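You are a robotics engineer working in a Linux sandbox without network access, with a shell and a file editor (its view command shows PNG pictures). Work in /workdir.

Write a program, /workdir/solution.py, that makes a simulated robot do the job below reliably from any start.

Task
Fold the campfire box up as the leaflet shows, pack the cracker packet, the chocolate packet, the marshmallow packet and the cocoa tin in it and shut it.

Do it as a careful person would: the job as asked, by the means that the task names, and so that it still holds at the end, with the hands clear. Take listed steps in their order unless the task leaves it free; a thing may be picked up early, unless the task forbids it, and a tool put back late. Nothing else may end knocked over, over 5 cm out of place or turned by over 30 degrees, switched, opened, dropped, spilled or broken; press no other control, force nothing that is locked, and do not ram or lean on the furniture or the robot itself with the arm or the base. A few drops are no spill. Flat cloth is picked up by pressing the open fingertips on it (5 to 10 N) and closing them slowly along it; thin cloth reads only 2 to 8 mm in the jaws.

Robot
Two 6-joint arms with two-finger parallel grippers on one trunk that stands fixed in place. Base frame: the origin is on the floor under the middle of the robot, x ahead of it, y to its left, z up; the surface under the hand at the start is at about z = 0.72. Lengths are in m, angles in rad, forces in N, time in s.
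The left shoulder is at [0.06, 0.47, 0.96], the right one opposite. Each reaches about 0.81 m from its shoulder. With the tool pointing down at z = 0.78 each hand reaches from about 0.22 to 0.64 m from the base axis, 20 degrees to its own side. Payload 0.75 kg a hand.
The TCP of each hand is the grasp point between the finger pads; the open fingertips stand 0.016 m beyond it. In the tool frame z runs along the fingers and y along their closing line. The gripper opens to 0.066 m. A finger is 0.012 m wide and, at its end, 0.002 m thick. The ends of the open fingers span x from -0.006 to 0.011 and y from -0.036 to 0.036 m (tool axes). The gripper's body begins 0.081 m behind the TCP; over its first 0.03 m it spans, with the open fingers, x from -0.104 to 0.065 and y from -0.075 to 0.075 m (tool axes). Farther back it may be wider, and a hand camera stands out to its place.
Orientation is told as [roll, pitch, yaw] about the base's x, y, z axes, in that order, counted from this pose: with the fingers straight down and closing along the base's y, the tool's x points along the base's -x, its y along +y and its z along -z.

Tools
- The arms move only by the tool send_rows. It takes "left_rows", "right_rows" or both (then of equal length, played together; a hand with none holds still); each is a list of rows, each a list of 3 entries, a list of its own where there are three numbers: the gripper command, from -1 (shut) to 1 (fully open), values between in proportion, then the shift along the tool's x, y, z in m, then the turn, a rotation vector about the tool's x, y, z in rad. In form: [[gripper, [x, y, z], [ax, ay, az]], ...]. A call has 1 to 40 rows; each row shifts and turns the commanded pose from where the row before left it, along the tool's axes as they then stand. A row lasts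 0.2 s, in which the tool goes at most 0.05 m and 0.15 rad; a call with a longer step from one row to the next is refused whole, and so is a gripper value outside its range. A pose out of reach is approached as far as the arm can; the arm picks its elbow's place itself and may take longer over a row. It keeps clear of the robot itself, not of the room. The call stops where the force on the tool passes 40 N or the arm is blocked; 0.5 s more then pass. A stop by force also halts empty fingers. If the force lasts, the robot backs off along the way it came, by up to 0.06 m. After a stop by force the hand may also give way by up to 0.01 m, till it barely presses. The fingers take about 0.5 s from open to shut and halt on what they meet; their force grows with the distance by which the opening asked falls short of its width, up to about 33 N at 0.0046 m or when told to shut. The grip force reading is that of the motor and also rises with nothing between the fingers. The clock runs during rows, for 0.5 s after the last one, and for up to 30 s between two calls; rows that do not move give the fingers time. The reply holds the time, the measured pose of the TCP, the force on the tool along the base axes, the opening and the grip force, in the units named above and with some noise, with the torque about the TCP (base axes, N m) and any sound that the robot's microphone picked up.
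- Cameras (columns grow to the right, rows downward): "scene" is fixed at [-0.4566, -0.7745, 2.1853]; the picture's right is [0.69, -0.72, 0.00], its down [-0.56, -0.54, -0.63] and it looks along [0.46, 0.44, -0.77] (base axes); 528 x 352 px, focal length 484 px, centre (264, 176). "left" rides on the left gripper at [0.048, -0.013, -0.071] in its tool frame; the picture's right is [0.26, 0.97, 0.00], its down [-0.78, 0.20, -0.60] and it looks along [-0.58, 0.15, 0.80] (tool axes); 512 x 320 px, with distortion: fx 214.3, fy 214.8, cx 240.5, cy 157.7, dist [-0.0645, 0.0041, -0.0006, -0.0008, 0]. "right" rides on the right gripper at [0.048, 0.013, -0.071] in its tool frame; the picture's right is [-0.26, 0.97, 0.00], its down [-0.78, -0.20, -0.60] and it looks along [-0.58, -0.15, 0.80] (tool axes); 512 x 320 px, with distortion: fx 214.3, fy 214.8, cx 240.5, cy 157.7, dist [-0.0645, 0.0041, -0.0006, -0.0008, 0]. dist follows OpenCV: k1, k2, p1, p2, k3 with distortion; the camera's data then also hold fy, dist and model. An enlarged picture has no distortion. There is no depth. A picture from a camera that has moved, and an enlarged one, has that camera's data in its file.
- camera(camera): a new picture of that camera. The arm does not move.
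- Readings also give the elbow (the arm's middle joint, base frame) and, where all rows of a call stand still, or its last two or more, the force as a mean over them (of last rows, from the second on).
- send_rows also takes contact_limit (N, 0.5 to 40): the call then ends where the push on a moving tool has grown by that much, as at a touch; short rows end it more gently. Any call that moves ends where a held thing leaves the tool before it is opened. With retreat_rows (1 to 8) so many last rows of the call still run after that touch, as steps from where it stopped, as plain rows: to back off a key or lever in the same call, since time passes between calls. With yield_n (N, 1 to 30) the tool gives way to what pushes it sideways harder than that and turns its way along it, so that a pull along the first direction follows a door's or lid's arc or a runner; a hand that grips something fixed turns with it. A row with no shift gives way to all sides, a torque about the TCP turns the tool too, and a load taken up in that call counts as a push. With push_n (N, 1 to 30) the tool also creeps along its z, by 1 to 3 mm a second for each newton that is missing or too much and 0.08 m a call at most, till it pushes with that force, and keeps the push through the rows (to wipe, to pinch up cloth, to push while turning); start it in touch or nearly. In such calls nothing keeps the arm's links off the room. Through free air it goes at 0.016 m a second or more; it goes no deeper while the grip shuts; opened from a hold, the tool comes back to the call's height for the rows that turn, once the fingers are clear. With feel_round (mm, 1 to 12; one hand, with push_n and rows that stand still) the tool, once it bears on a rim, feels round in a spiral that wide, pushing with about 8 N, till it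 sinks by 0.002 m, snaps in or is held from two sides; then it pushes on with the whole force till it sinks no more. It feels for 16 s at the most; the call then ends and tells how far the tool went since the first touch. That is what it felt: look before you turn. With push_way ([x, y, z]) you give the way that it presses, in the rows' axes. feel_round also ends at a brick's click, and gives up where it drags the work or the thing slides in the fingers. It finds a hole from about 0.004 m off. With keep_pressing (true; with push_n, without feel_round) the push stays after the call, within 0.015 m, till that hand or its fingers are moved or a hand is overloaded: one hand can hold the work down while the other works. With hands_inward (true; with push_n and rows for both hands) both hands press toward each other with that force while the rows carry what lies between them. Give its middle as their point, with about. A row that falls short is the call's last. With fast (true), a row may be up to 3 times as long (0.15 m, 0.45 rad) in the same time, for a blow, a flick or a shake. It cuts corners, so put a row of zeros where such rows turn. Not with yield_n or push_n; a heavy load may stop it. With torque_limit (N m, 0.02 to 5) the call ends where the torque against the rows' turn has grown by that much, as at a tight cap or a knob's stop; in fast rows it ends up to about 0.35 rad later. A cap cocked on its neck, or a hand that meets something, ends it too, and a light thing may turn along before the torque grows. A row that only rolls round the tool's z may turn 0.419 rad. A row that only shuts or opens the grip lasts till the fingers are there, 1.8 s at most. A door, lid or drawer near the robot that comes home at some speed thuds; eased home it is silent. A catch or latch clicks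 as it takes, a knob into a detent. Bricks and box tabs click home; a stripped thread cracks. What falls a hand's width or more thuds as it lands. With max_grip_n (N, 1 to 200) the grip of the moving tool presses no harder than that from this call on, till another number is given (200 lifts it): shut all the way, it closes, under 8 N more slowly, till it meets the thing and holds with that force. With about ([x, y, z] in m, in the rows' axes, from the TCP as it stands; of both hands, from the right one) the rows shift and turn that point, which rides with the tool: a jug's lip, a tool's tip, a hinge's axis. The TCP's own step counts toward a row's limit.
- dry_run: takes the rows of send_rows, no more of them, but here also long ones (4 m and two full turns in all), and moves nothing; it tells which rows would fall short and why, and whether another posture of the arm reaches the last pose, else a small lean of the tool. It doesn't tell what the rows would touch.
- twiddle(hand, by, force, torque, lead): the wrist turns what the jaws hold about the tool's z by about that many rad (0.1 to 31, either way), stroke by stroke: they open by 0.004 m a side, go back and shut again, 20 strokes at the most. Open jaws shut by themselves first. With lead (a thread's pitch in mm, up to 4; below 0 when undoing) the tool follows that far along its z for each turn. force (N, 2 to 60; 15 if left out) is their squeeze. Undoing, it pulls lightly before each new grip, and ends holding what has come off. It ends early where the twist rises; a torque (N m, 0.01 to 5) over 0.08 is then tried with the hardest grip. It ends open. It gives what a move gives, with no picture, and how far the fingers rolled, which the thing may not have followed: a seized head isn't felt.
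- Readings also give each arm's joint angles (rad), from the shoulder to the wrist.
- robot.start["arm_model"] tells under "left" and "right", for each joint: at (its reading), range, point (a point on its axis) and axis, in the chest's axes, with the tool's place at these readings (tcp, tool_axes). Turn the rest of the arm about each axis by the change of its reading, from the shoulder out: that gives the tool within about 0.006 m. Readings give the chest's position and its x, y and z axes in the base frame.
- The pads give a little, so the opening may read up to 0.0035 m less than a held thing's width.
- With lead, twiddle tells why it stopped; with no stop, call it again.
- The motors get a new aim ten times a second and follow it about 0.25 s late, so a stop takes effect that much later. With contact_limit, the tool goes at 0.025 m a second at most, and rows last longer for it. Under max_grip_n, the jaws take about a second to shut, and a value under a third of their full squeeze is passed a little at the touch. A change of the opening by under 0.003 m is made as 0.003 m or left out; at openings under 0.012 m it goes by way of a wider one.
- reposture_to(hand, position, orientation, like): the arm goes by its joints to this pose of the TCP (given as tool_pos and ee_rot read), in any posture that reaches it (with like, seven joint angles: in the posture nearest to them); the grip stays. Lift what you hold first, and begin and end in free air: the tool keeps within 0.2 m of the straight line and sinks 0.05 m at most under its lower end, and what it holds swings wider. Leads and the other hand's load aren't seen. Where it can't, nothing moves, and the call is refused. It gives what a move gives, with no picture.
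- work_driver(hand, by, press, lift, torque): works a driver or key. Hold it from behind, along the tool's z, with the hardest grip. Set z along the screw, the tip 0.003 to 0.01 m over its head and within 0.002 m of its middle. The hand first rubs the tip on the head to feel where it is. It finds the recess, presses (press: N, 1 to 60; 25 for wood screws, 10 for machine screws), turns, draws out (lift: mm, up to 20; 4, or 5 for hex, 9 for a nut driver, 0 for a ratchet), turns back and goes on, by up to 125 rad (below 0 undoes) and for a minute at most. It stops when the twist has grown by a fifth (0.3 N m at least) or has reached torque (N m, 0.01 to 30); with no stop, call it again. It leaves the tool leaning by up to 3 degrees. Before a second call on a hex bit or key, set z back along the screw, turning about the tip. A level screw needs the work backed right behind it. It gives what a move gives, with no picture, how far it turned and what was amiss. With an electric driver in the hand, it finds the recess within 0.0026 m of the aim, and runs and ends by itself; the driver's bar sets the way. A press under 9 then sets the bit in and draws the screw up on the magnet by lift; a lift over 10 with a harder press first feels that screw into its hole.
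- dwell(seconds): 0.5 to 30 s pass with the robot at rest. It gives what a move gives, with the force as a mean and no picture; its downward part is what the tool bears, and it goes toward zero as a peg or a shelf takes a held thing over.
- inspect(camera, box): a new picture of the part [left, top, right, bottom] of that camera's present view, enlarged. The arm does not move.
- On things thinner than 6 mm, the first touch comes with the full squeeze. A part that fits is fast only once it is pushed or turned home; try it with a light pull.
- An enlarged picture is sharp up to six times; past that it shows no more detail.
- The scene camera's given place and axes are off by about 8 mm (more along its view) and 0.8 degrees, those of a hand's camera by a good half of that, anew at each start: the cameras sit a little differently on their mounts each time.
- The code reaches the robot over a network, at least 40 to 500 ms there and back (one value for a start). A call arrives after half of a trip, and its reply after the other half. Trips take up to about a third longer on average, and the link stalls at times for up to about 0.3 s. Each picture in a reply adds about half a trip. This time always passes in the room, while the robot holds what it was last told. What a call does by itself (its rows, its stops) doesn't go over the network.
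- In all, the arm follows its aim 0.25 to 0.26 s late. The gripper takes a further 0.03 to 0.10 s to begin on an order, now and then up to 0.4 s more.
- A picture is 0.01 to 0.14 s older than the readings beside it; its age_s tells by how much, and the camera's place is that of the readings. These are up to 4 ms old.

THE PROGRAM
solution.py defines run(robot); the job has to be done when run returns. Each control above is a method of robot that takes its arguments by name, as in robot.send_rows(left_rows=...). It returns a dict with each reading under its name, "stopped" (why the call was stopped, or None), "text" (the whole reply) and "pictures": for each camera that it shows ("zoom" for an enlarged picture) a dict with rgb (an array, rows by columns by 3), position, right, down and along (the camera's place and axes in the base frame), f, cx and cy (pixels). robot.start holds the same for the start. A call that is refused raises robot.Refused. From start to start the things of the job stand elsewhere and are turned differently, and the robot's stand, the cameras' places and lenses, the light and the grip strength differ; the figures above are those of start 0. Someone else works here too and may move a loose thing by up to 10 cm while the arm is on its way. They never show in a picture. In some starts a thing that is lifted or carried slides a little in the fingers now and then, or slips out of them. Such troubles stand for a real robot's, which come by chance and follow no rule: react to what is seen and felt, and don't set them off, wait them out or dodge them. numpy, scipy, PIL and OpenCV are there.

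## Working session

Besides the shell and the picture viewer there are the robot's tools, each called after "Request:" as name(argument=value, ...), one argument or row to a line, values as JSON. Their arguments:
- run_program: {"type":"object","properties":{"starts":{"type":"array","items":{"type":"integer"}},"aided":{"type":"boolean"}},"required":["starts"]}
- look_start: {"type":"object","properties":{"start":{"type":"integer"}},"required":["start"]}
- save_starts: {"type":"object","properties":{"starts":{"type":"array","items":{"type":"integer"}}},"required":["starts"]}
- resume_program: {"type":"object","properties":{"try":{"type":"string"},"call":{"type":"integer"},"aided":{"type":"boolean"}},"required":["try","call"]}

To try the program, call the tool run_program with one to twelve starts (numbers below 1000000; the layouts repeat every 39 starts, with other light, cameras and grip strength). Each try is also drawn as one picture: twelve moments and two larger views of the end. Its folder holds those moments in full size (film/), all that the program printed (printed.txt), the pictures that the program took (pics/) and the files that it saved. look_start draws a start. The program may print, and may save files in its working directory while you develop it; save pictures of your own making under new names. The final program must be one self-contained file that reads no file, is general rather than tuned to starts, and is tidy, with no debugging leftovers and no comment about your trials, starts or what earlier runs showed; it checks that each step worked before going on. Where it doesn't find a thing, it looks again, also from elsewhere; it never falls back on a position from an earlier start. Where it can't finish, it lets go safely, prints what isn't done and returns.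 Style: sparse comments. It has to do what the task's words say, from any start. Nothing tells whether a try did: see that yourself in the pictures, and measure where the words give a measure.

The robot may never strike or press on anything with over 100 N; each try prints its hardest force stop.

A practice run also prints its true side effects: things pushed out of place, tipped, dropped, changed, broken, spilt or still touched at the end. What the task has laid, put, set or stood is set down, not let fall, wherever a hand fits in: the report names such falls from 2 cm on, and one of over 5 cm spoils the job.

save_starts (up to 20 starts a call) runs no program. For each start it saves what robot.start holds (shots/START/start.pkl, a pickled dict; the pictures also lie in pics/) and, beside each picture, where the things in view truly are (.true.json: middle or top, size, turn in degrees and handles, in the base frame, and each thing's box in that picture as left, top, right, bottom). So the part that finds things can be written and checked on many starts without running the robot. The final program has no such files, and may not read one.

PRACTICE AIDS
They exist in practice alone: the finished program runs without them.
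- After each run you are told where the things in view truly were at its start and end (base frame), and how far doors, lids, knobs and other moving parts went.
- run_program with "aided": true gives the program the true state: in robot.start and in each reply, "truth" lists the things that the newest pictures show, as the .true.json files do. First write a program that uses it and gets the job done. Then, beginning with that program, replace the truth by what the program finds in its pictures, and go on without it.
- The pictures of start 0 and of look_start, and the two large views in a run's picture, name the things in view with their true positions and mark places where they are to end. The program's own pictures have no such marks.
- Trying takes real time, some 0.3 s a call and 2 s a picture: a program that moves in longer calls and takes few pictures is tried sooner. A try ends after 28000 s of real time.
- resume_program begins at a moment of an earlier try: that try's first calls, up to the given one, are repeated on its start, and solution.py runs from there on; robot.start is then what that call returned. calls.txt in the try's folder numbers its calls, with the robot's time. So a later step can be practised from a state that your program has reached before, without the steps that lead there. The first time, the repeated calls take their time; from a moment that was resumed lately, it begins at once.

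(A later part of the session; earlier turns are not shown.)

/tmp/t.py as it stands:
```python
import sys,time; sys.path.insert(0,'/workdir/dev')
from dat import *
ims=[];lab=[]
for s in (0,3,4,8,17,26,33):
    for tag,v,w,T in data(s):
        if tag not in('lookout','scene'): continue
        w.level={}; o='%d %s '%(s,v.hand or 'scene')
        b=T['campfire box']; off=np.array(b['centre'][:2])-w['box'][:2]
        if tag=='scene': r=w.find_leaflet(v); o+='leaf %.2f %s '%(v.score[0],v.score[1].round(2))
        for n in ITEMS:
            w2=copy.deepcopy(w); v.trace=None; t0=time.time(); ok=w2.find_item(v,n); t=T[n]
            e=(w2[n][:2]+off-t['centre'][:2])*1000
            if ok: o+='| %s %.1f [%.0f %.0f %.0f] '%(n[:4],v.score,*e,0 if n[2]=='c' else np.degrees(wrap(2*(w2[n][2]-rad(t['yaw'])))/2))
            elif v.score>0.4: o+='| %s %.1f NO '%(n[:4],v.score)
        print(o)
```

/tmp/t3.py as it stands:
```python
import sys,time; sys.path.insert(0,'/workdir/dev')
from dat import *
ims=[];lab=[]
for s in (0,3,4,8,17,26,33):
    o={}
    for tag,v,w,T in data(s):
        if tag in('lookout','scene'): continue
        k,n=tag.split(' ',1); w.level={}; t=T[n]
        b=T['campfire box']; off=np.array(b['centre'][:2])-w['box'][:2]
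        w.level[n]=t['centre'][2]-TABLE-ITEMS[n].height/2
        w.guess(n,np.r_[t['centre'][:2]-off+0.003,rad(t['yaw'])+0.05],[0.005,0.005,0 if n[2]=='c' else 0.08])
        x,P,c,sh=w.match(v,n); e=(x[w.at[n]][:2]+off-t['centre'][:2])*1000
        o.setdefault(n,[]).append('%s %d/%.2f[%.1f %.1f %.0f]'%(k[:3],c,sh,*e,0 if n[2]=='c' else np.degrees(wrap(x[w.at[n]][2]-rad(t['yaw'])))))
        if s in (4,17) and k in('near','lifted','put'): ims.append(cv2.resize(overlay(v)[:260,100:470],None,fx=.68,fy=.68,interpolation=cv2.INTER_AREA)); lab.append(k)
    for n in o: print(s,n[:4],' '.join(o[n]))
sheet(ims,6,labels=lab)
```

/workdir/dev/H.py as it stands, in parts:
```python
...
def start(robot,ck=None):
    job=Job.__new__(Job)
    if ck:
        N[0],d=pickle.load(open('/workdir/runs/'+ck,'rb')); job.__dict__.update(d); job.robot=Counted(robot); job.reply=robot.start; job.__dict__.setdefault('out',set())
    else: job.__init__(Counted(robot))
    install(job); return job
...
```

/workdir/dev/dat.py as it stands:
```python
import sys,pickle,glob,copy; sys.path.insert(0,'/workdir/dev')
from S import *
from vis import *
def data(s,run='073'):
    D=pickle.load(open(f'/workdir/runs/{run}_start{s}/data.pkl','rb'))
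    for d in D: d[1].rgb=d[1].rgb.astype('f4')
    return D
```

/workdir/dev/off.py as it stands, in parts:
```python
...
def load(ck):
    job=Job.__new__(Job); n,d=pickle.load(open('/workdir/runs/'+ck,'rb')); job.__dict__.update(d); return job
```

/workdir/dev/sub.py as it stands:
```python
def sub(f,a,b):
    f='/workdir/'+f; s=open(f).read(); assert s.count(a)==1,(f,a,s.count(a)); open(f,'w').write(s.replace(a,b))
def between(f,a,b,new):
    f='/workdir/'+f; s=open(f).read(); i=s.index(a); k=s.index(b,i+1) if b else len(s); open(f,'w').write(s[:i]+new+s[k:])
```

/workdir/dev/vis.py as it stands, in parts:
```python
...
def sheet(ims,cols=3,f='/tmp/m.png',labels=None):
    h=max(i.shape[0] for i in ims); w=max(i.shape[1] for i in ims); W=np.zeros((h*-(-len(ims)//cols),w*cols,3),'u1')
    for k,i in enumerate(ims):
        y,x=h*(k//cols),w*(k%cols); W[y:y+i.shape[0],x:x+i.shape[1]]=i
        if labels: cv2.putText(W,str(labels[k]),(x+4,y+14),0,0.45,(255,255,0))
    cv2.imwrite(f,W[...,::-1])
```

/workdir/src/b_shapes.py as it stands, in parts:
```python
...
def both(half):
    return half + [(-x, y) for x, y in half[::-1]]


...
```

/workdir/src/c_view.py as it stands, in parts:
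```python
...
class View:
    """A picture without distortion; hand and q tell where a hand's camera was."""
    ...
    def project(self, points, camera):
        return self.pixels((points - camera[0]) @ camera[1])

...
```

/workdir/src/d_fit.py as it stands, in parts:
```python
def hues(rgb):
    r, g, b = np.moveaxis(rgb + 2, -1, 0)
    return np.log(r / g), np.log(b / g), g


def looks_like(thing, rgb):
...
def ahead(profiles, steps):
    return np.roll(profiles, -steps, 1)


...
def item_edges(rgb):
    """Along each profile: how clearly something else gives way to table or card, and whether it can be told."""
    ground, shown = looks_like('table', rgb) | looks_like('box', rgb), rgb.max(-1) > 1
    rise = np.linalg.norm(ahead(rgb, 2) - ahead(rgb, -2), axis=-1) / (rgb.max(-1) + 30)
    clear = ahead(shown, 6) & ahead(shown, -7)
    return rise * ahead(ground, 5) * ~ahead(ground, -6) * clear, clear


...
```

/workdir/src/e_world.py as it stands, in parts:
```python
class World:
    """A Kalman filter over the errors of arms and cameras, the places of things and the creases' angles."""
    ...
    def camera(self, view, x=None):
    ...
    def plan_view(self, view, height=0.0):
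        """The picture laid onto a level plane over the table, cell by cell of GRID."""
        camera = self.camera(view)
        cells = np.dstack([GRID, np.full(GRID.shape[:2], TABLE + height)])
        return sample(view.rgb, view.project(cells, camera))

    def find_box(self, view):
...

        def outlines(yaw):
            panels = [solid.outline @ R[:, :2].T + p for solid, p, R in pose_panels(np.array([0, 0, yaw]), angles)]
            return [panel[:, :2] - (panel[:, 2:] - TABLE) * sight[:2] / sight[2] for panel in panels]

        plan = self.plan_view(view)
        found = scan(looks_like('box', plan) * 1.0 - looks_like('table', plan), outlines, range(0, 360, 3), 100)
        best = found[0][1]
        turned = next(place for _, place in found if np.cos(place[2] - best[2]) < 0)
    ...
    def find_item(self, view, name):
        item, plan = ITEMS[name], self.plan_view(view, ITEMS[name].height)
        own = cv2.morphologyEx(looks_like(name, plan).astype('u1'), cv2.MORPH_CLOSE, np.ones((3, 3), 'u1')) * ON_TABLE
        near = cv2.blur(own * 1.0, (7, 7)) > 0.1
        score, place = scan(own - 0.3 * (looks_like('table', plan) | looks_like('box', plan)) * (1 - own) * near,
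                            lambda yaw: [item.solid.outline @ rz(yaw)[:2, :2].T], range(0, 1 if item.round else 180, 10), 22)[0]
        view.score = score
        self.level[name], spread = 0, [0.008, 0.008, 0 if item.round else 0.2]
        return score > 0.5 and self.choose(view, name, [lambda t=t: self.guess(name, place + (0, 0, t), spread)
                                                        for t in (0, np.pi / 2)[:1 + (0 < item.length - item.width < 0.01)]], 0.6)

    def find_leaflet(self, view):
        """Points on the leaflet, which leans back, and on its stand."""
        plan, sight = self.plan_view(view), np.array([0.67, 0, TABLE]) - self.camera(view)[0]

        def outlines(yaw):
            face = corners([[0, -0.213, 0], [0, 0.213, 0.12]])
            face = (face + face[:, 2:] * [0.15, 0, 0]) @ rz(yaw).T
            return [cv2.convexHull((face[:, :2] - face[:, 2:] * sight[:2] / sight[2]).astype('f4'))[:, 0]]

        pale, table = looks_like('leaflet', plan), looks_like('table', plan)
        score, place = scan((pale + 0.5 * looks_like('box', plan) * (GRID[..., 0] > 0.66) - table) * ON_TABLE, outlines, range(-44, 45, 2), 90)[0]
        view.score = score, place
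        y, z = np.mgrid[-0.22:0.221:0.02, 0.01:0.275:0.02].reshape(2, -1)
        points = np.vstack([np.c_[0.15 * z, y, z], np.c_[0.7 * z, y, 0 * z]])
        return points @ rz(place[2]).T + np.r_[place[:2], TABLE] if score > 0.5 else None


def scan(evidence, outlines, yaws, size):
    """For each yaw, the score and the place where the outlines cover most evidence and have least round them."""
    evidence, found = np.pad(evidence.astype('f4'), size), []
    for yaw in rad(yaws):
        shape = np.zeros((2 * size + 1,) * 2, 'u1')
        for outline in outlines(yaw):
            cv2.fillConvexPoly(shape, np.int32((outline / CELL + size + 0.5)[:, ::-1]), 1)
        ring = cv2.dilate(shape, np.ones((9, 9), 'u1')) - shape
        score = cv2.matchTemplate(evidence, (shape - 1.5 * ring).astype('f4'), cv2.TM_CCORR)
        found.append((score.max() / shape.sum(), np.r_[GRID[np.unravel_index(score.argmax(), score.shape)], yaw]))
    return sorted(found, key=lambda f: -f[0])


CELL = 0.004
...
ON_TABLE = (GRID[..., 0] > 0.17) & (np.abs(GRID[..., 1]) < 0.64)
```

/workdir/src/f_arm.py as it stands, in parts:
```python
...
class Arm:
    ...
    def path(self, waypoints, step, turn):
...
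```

View /tmp/m.png

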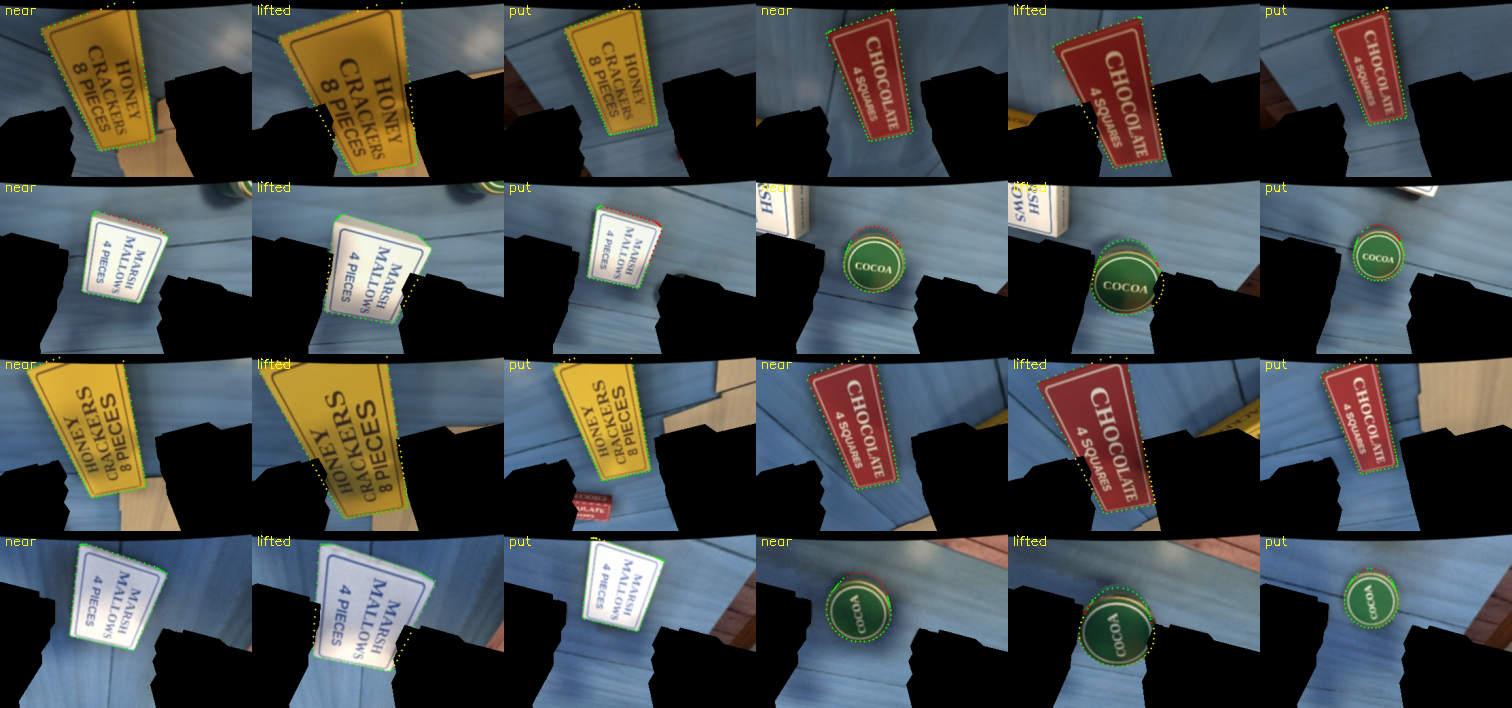

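```bash
cd /workdir; python3 - <<'E'
import sys; sys.path.insert(0,'dev')
from sub import *
between('src/e_world.py','        def outlines(yaw):\n            face','        view.score = score, place','''        def outlines(yaw):
            face = np.array([(0.15 * z, y, z) for y, z in both([(0.213, 0), (0.213, 0.12)])]) @ rz(yaw).T
            return [face[:, :2] - face[:, 2:] * sight[:2] / sight[2]]

        evidence = looks_like('leaflet', plan) * ON_TABLE * 1.0 - looks_like('table', plan)
        score, place = scan(evidence, outlines, range(-44, 45, 2), 90)[0]
''')
sub('src/d_fit.py','''    clear = ahead(shown, 6) & ahead(shown, -7)
    return rise * ahead(ground, 5) * ~ahead(ground, -6) * clear, clear''','''    (red, blue, level), clear = hues(rgb), ahead(shown, 6) & ahead(shown, -7)
    return rise * ahead(ground | (blue > red + 0.04) & (level < 150), 5) * ~ahead(ground, -6) * clear, clear''')
E
python3 /tmp/t.py | grep -E "scene|\[-?[0-9][0-9]"|cut -c1-150; python3 /tmp/t3.py | grep -E "^(4|33) "
cat > /tmp/t4.py <<'E'
import sys,time,pickle; sys.path.insert(0,'/workdir/dev')
from dat import *
from lay import things
ims=[];lab=[];L={}
for s in range(39):
    st=pickle.load(open(f'/workdir/shots/{s}/start.pkl','rb')); v=View(st['pictures']['scene']); w=World()
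    P=w.find_leaflet(v); L[s]=P; print(s,'%.2f'%v.score[0],v.score[1].round(2),end=' | ')
    im=v.rgb.astype('u1').copy()
    if P is not None:
        uv=v.project(P,w.camera(v)); 
        for u in uv[:len(uv)//2:1]: cv2.circle(im,tuple(u.round().astype(int).tolist()),0,(255,0,0),-1)
        c=uv.mean(0).astype(int); im=np.pad(im,((90,90),(90,90),(0,0)))[c[1]+15:c[1]+165,c[0]+15:c[0]+165]
    ims.append(cv2.resize(im,(150,150))); lab.append(s)
sheet(ims,10,labels=lab); pickle.dump(L,open('/workdir/dev/leaflets.pkl','wb'))
E
python3 /tmp/t4.py
```

```text
0 scene leaf 1.02 [ 0.37  0.36 -0.77] | choc 1.0 [2 1 1] | mars 0.6 [-1 3 3] | coco 1.0 [-1 3 0] 
3 scene leaf 1.04 [ 0.66 -0.41  0.77] | crac 0.5 NO | choc 0.8 [1 1 0] | mars 0.7 NO | coco 0.8 [1 -0 0] 
4 scene leaf 9.07 [0.44 0.39 0.31] | crac 0.6 [2 1 1] | choc 0.7 [3 1 -0] | mars 0.8 [-4 0 1] | coco 1.0 [-3 -1 0] 
8 scene leaf 15.99 [0.46 0.22 0.49] | crac 0.9 NO | choc 0.9 [1 -0 0] | mars 1.0 [-1 -1 -0] | coco 1.0 [-1 -2 0] 
8 right | crac 0.7 [-12 -3 -0] | choc 1.0 [-1 -1 1] 
17 scene leaf 16.23 [0.43 0.25 0.73] | crac 0.7 [-0 3 -1] | choc 0.9 [1 -0 2] | mars 0.8 [3 1 -0] | coco 1.2 [2 -1 0] 
26 scene leaf 12.01 [ 0.37 -0.23  0.63] | crac 0.8 [-1 0 -0] | choc 0.8 [0 1 0] | mars 0.7 [1 -0 1] | coco 0.9 [1 -1 0] 
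33 scene leaf 7.32 [ 0.43 -0.44 -0.77] | crac 0.8 [-1 1 1] | choc 0.9 [2 3 0] | mars 0.4 NO | coco 0.8 [-2 2 0] 
4 crac hov 73/1.00[2.1 1.3 0] nea 73/0.99[2.1 1.4 1] hel 57/1.00[1.6 1.5 1] lif 59/1.00[1.6 1.4 -0] ove 45/0.76[2.3 1.2 -0] put 75/1.00[3.2 1.4 1]
4 choc hov 72/1.00[2.6 2.0 1] nea 72/1.00[2.3 2.1 1] hel 55/1.00[1.8 2.5 0] lif 57/1.00[1.9 2.5 0] ove 55/1.00[3.0 2.2 0] put 66/1.00[2.3 2.4 0]
4 mars hov 68/1.00[0.4 1.1 1] nea 68/1.00[0.5 1.0 1] hel 56/1.00[0.6 1.4 0] lif 56/1.00[0.6 1.5 -0] ove 56/1.00[0.1 1.3 0] put 68/1.00[1.1 1.2 0]
4 coco hov 52/0.96[1.2 1.5 0] nea 48/0.89[1.1 1.8 0] hel 31/0.72[0.9 2.4 0] lif 43/1.00[1.7 2.8 0] ove 42/0.98[1.5 2.9 0] put 48/0.89[1.0 1.5 0]
33 crac hov 74/1.00[1.5 1.8 1] nea 74/1.00[1.8 1.8 1] hel 58/1.00[0.9 1.3 0] lif 58/0.98[0.8 1.9 0] ove 58/1.00[1.7 1.9 0] put 71/1.00[2.2 2.1 1]
33 choc hov 72/1.00[2.3 2.8 0] nea 72/1.00[3.1 2.7 0] hel 52/1.00[2.3 3.0 0] put 66/1.00[1.9 3.0 1]
33 coco hov 42/0.78[1.0 1.4 0] nea 41/0.76[1.4 1.7 0] hel 29/0.69[1.3 2.9 0] lif 38/0.93[1.9 2.5 0] ove 40/0.98[1.9 2.6 0] put 41/0.76[1.2 2.2 0]
0 1.08 [ 0.41 -0.44 -0.77] | 1 1.20 [0.59 0.39 0.77] | 2 14.52 [ 0.7  -0.38 -0.77] | 3 0.78 [ 0.65 -0.37  0.77] | 4 9.07 [0.42 0.4  0.31] | 5 1.14 [0.62 0.39 0.77] | 6 0.75 [ 0.62 -0.46 -0.77] | 7 14.07 [ 0.35 -0.37  0.59] | 8 12.36 [0.44 0.24 0.52] | 9 17.60 [ 0.67 -0.34  0.73] | 10 17.93 [ 0.69 -0.22  0.77] | 11 0.69 [ 0.83 -0.13  0.  ] | 12 13.59 [0.41 0.39 0.7 ] | 13 0.68 [ 0.68  0.11 -0.21] | 14 17.65 [ 0.69 -0.36 -0.66] | 15 1.06 [0.59 0.45 0.77] | 16 13.54 [ 0.64 -0.29  0.7 ] | 17 16.93 [0.42 0.25 0.73] | 18 1.34 [0.38 0.28 0.77] | 19 1.45 [ 0.58 -0.51 -0.77] | 20 3.91 [ 0.66  0.34 -0.77] | 21 0.83 [ 0.37  0.41 -0.77] | 22 5.00 [0.61 0.44 0.77] | 23 8.10 [ 0.76 -0.46 -0.49] | 24 0.99 [0.43 0.36 0.77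] | 25 11.86 [ 0.74 -0.06  0.63] | 26 11.55 [0.6  0.51 0.66] | 27 13.15 [ 0.37  0.29 -0.56] | 28 1.62 [ 0.66  0.3  -0.77] | 29 11.62 [ 0.49 -0.43 -0.45] | 30 10.09 [ 0.71 -0.34 -0.66] | 31 0.95 [0.42 0.48 0.77] | 32 12.95 [ 0.66  0.17 -0.52] | 33 7.32 [ 0.45 -0.45 -0.77] | 34 12.29 [ 0.66 -0.42  0.7 ] | 35 0.78 [0.39 0.5  0.77] | 36 1.96 [0.4  0.36 0.77] | 37 17.88 [0.47 0.2  0.49] | 38 14.88 [0.42 0.42 0.7 ] | 
```

View /tmp/m.png

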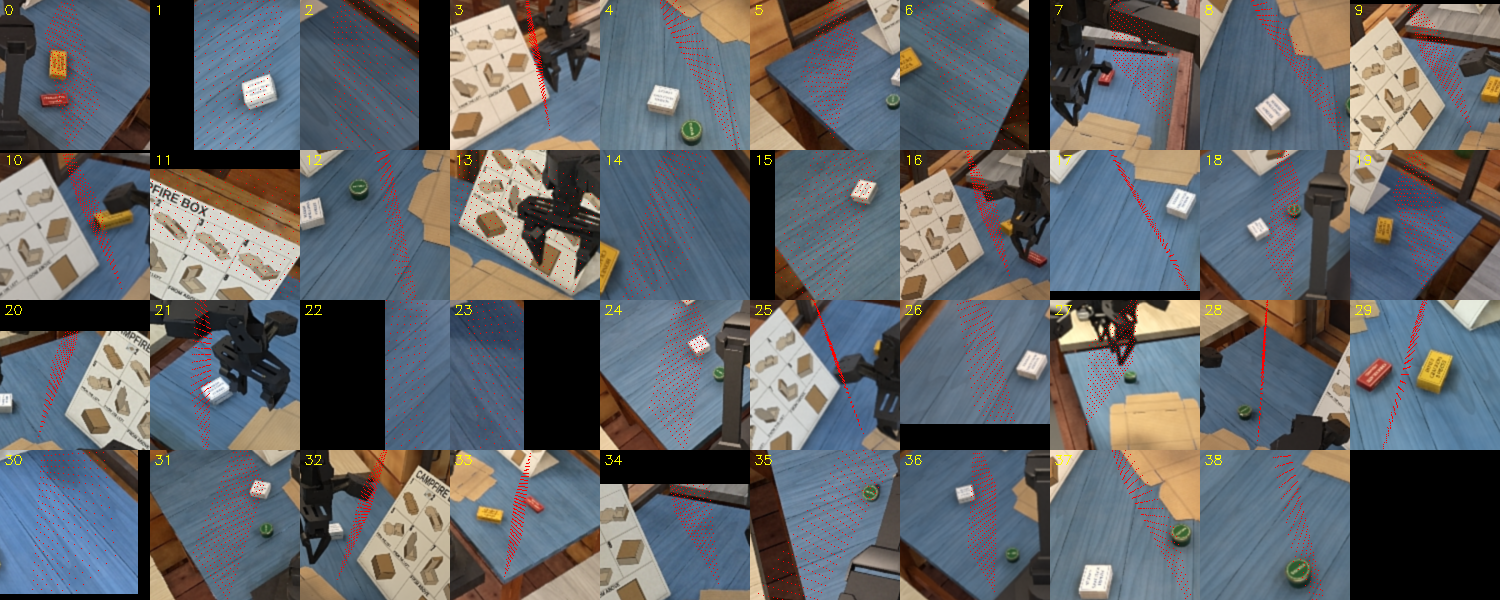

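```bash
cd /workdir; python3 - <<'E'
import sys; sys.path.insert(0,'dev')
from sub import *
sub('src/e_world.py','score.max() / shape.sum()','score.max() * CELL ** 2')
sub('src/e_world.py','return score > 0.5 and','return score > 0.45 * item.length * item.width and')
sub('src/e_world.py','''        evidence = looks_like('leaflet', plan) * ON_TABLE * 1.0 - looks_like('table', plan)
        score, place = scan(evidence, outlines, range(-44, 45, 2), 90)[0]''','''        pale = cv2.morphologyEx(looks_like('leaflet', plan).astype('u1'), cv2.MORPH_CLOSE, np.ones((5, 5), 'u1')) * ON_TABLE
        found = scan(pale - 1.0 * looks_like('table', plan), outlines, range(-26, 27, 2), 90)
        score, place = found[0]''')
sub('src/e_world.py','if score > 0.5 else None','if score > 0.012 else None')
E
sed -i "s/'%.2f'%v.score\[0\]/'%.3f'%v.score[0]/" /tmp/t4.py; python3 /tmp/t4.py;  python3 /tmp/t.py | grep -E "scene"|cut -c1-50
```

```text
0 0.038 [0.8 0.1 0. ] | 1 0.028 [ 0.79 -0.02  0.  ] | 2 0.041 [ 0.68 -0.02  0.42] | 3 0.049 [ 0.68 -0.16 -0.45] | 4 0.034 [ 0.66  0.06 -0.42] | 5 0.043 [ 0.78 -0.03  0.  ] | 6 0.024 [ 0.64 -0.04  0.17] | 7 0.040 [ 0.77  0.05 -0.45] | 8 0.032 [0.46 0.22 0.45] | 9 0.032 [ 0.83 -0.25  0.  ] | 10 0.040 [ 0.68  0.09 -0.21] | 11 0.027 [ 0.83 -0.13  0.  ] | 12 0.041 [ 0.67  0.17 -0.17] | 13 0.041 [ 0.68  0.11 -0.21] | 14 0.031 [0.71 0.13 0.24] | 15 0.027 [ 0.74  0.03 -0.1 ] | 16 0.040 [ 0.67  0.01 -0.21] | 17 0.039 [ 0.78 -0.11 -0.45] | 18 0.032 [ 0.81 -0.1   0.  ] | 19 0.045 [ 0.78 -0.04  0.24] | 20 0.032 [0.82 0.18 0.03] | 21 0.038 [0.81 0.   0.  ] | 22 0.055 [ 0.73 -0.05 -0.42] | 23 0.045 [ 0.7  -0.11  0.45] | 24 0.031 [0.8  0.03 0.  ] | 25 0.027 [ 0.8   0.21 -0.38] | 26 0.033 [ 0.81 -0.18 -0.14] | 27 0.041 [ 0.73 -0.08  0.45] | 28 0.032 [ 0.8  -0.1   0.31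] | 29 0.037 [ 0.49 -0.44 -0.45] | 30 0.041 [0.71 0.05 0.45] | 31 0.031 [0.8  0.07 0.  ] | 32 0.042 [ 0.7  -0.2   0.45] | 33 0.037 [ 0.76 -0.06  0.35] | 34 0.045 [ 0.76 -0.03 -0.45] | 35 0.022 [0.64 0.15 0.1 ] | 36 0.041 [ 0.78 -0.22 -0.31] | 37 0.034 [0.48 0.18 0.45] | 38 0.047 [ 0.75 -0.04 -0.45] | 0 scene leaf 0.04 [0.81 0.12 0.03] | choc 0.0 [2 1
3 scene leaf 0.05 [ 0.68 -0.19 -0.42] | choc 0.0 [
4 scene leaf 0.03 [0.44 0.39 0.31] | crac 0.0 [2 1
8 scene leaf 0.03 [0.46 0.22 0.45] | choc 0.0 [1 -
17 scene leaf 0.04 [ 0.78 -0.1  -0.42] | crac 0.0 
26 scene leaf 0.03 [ 0.81 -0.16 -0.14] | crac 0.0 
33 scene leaf 0.04 [ 0.7  -0.03  0.07] | crac 0.0 
```

View /tmp/m.png

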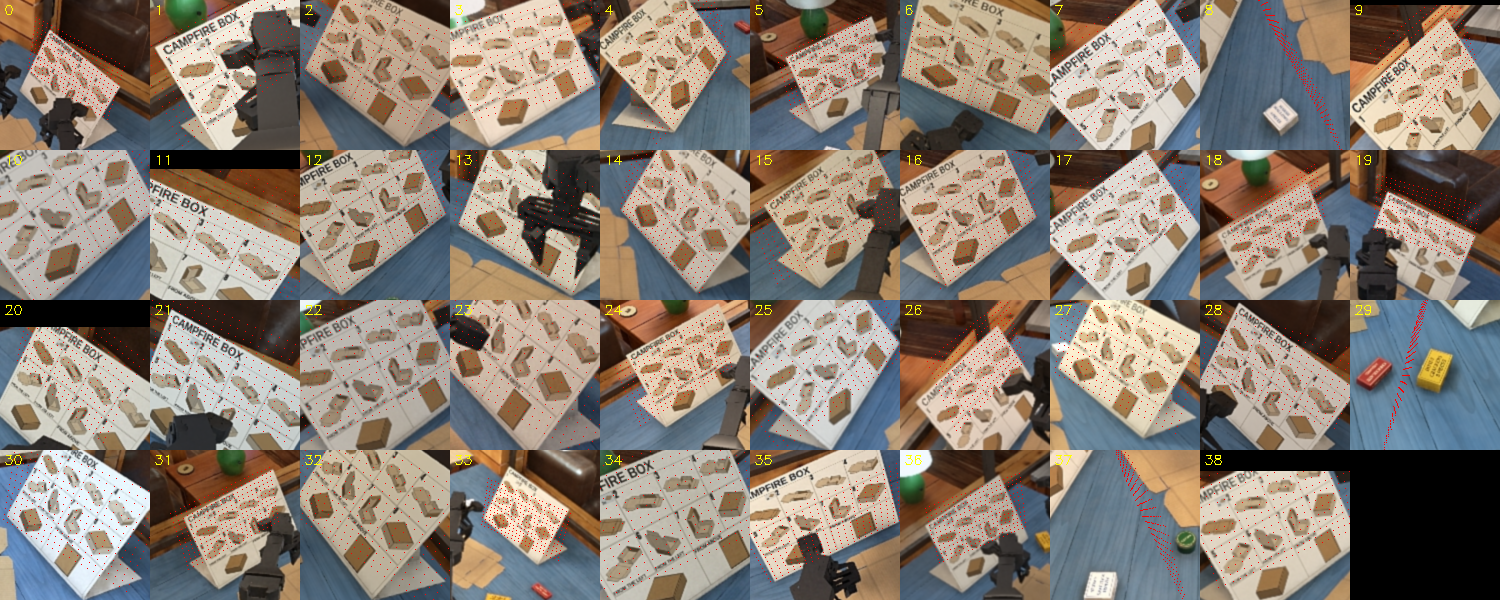

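```bash
cd /workdir; python3 - <<'E'
import sys; sys.path.insert(0,'dev')
from sub import *
between('src/e_world.py','    def find_leaflet','def scan','''    def find_leaflet(self, view):
        """Points on the leaflet, which leans back, and on its stand; it is found by the line where it meets the table."""
        plan, foot = self.plan_view(view), np.array(both([(0.213, 0), (0.213, 0.024)]))[:, ::-1]
        score, place = scan((looks_like('leaflet', plan) * 1.0 - looks_like('table', plan)) * ON_TABLE,
                            lambda yaw: [foot @ rz(yaw)[:2, :2].T], range(-26, 27, 2), 64, 0.5)[0]
        view.score = score, place
        y, z = np.mgrid[-0.22:0.221:0.02, 0.01:0.275:0.02].reshape(2, -1)
        points = np.vstack([np.c_[0.15 * z, y, z], np.c_[0.7 * z, y, 0 * z]])
        return points @ rz(place[2]).T + np.r_[place[:2], TABLE] if score > 0.006 else None


''')
sub('src/e_world.py','yaws, size):','yaws, size, surround=1.5):'); sub('src/e_world.py','1.5 * ring','surround * ring')
E
python3 /tmp/t4.py
```

```text
0 0.007 [ 0.88  0.14 -0.07] | 1 0.005 [ 0.88 -0.06  0.17] | 2 0.010 [0.66 0.   0.17] | 3 0.011 [ 0.62 -0.16  0.  ] | 4 0.012 [ 0.66 -0.37  0.38] | 5 0.008 [ 0.89 -0.15  0.  ] | 6 0.011 [ 0.64 -0.04  0.17] | 7 0.012 [ 0.64  0.12 -0.1 ] | 8 0.011 [ 0.66  0.08 -0.17] | 9 0.011 [ 0.65 -0.04 -0.03] | 10 0.012 [ 0.68  0.08 -0.21] | 11 0.009 [ 0.62 -0.09  0.03] | 12 0.012 [ 0.67  0.16 -0.17] | 13 0.011 [ 0.68  0.11 -0.21] | 14 0.011 [0.71 0.14 0.24] | 15 0.006 [ 0.89 -0.08  0.  ] | 16 0.011 [ 0.66 -0.   -0.21] | 17 0.012 [ 0.67 -0.04 -0.14] | 18 0.010 [ 0.66 -0.01 -0.03] | 19 0.009 [ 0.89 -0.01  0.  ] | 20 0.009 [0.89 0.12 0.  ] | 21 0.008 [0.89 0.04 0.  ] | 22 0.012 [ 0.63 -0.   -0.14] | 23 0.011 [ 0.66 -0.06  0.17] | 24 0.009 [ 0.74 -0.02  0.  ]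 | 25 0.012 [ 0.76  0.16 -0.03] | 26 0.009 [ 0.64  0.02 -0.1 ] | 27 0.012 [ 0.7  -0.06  0.21] | 28 0.009 [ 0.89 -0.02  0.  ] | 29 0.012 [ 0.68 -0.05  0.24] | 30 0.012 [0.67 0.08 0.14] | 31 0.009 [ 0.89 -0.06  0.  ] | 32 0.011 [ 0.66 -0.14  0.1 ] | 33 0.012 [ 0.73 -0.02  0.03] | 34 0.013 [ 0.67  0.04 -0.24] | 35 0.010 [0.64 0.15 0.1 ] | 36 0.009 [ 0.89 -0.34  0.  ] | 37 0.011 [ 0.71 -0.05 -0.14] | 38 0.012 [ 0.66  0.02 -0.21] | 
```

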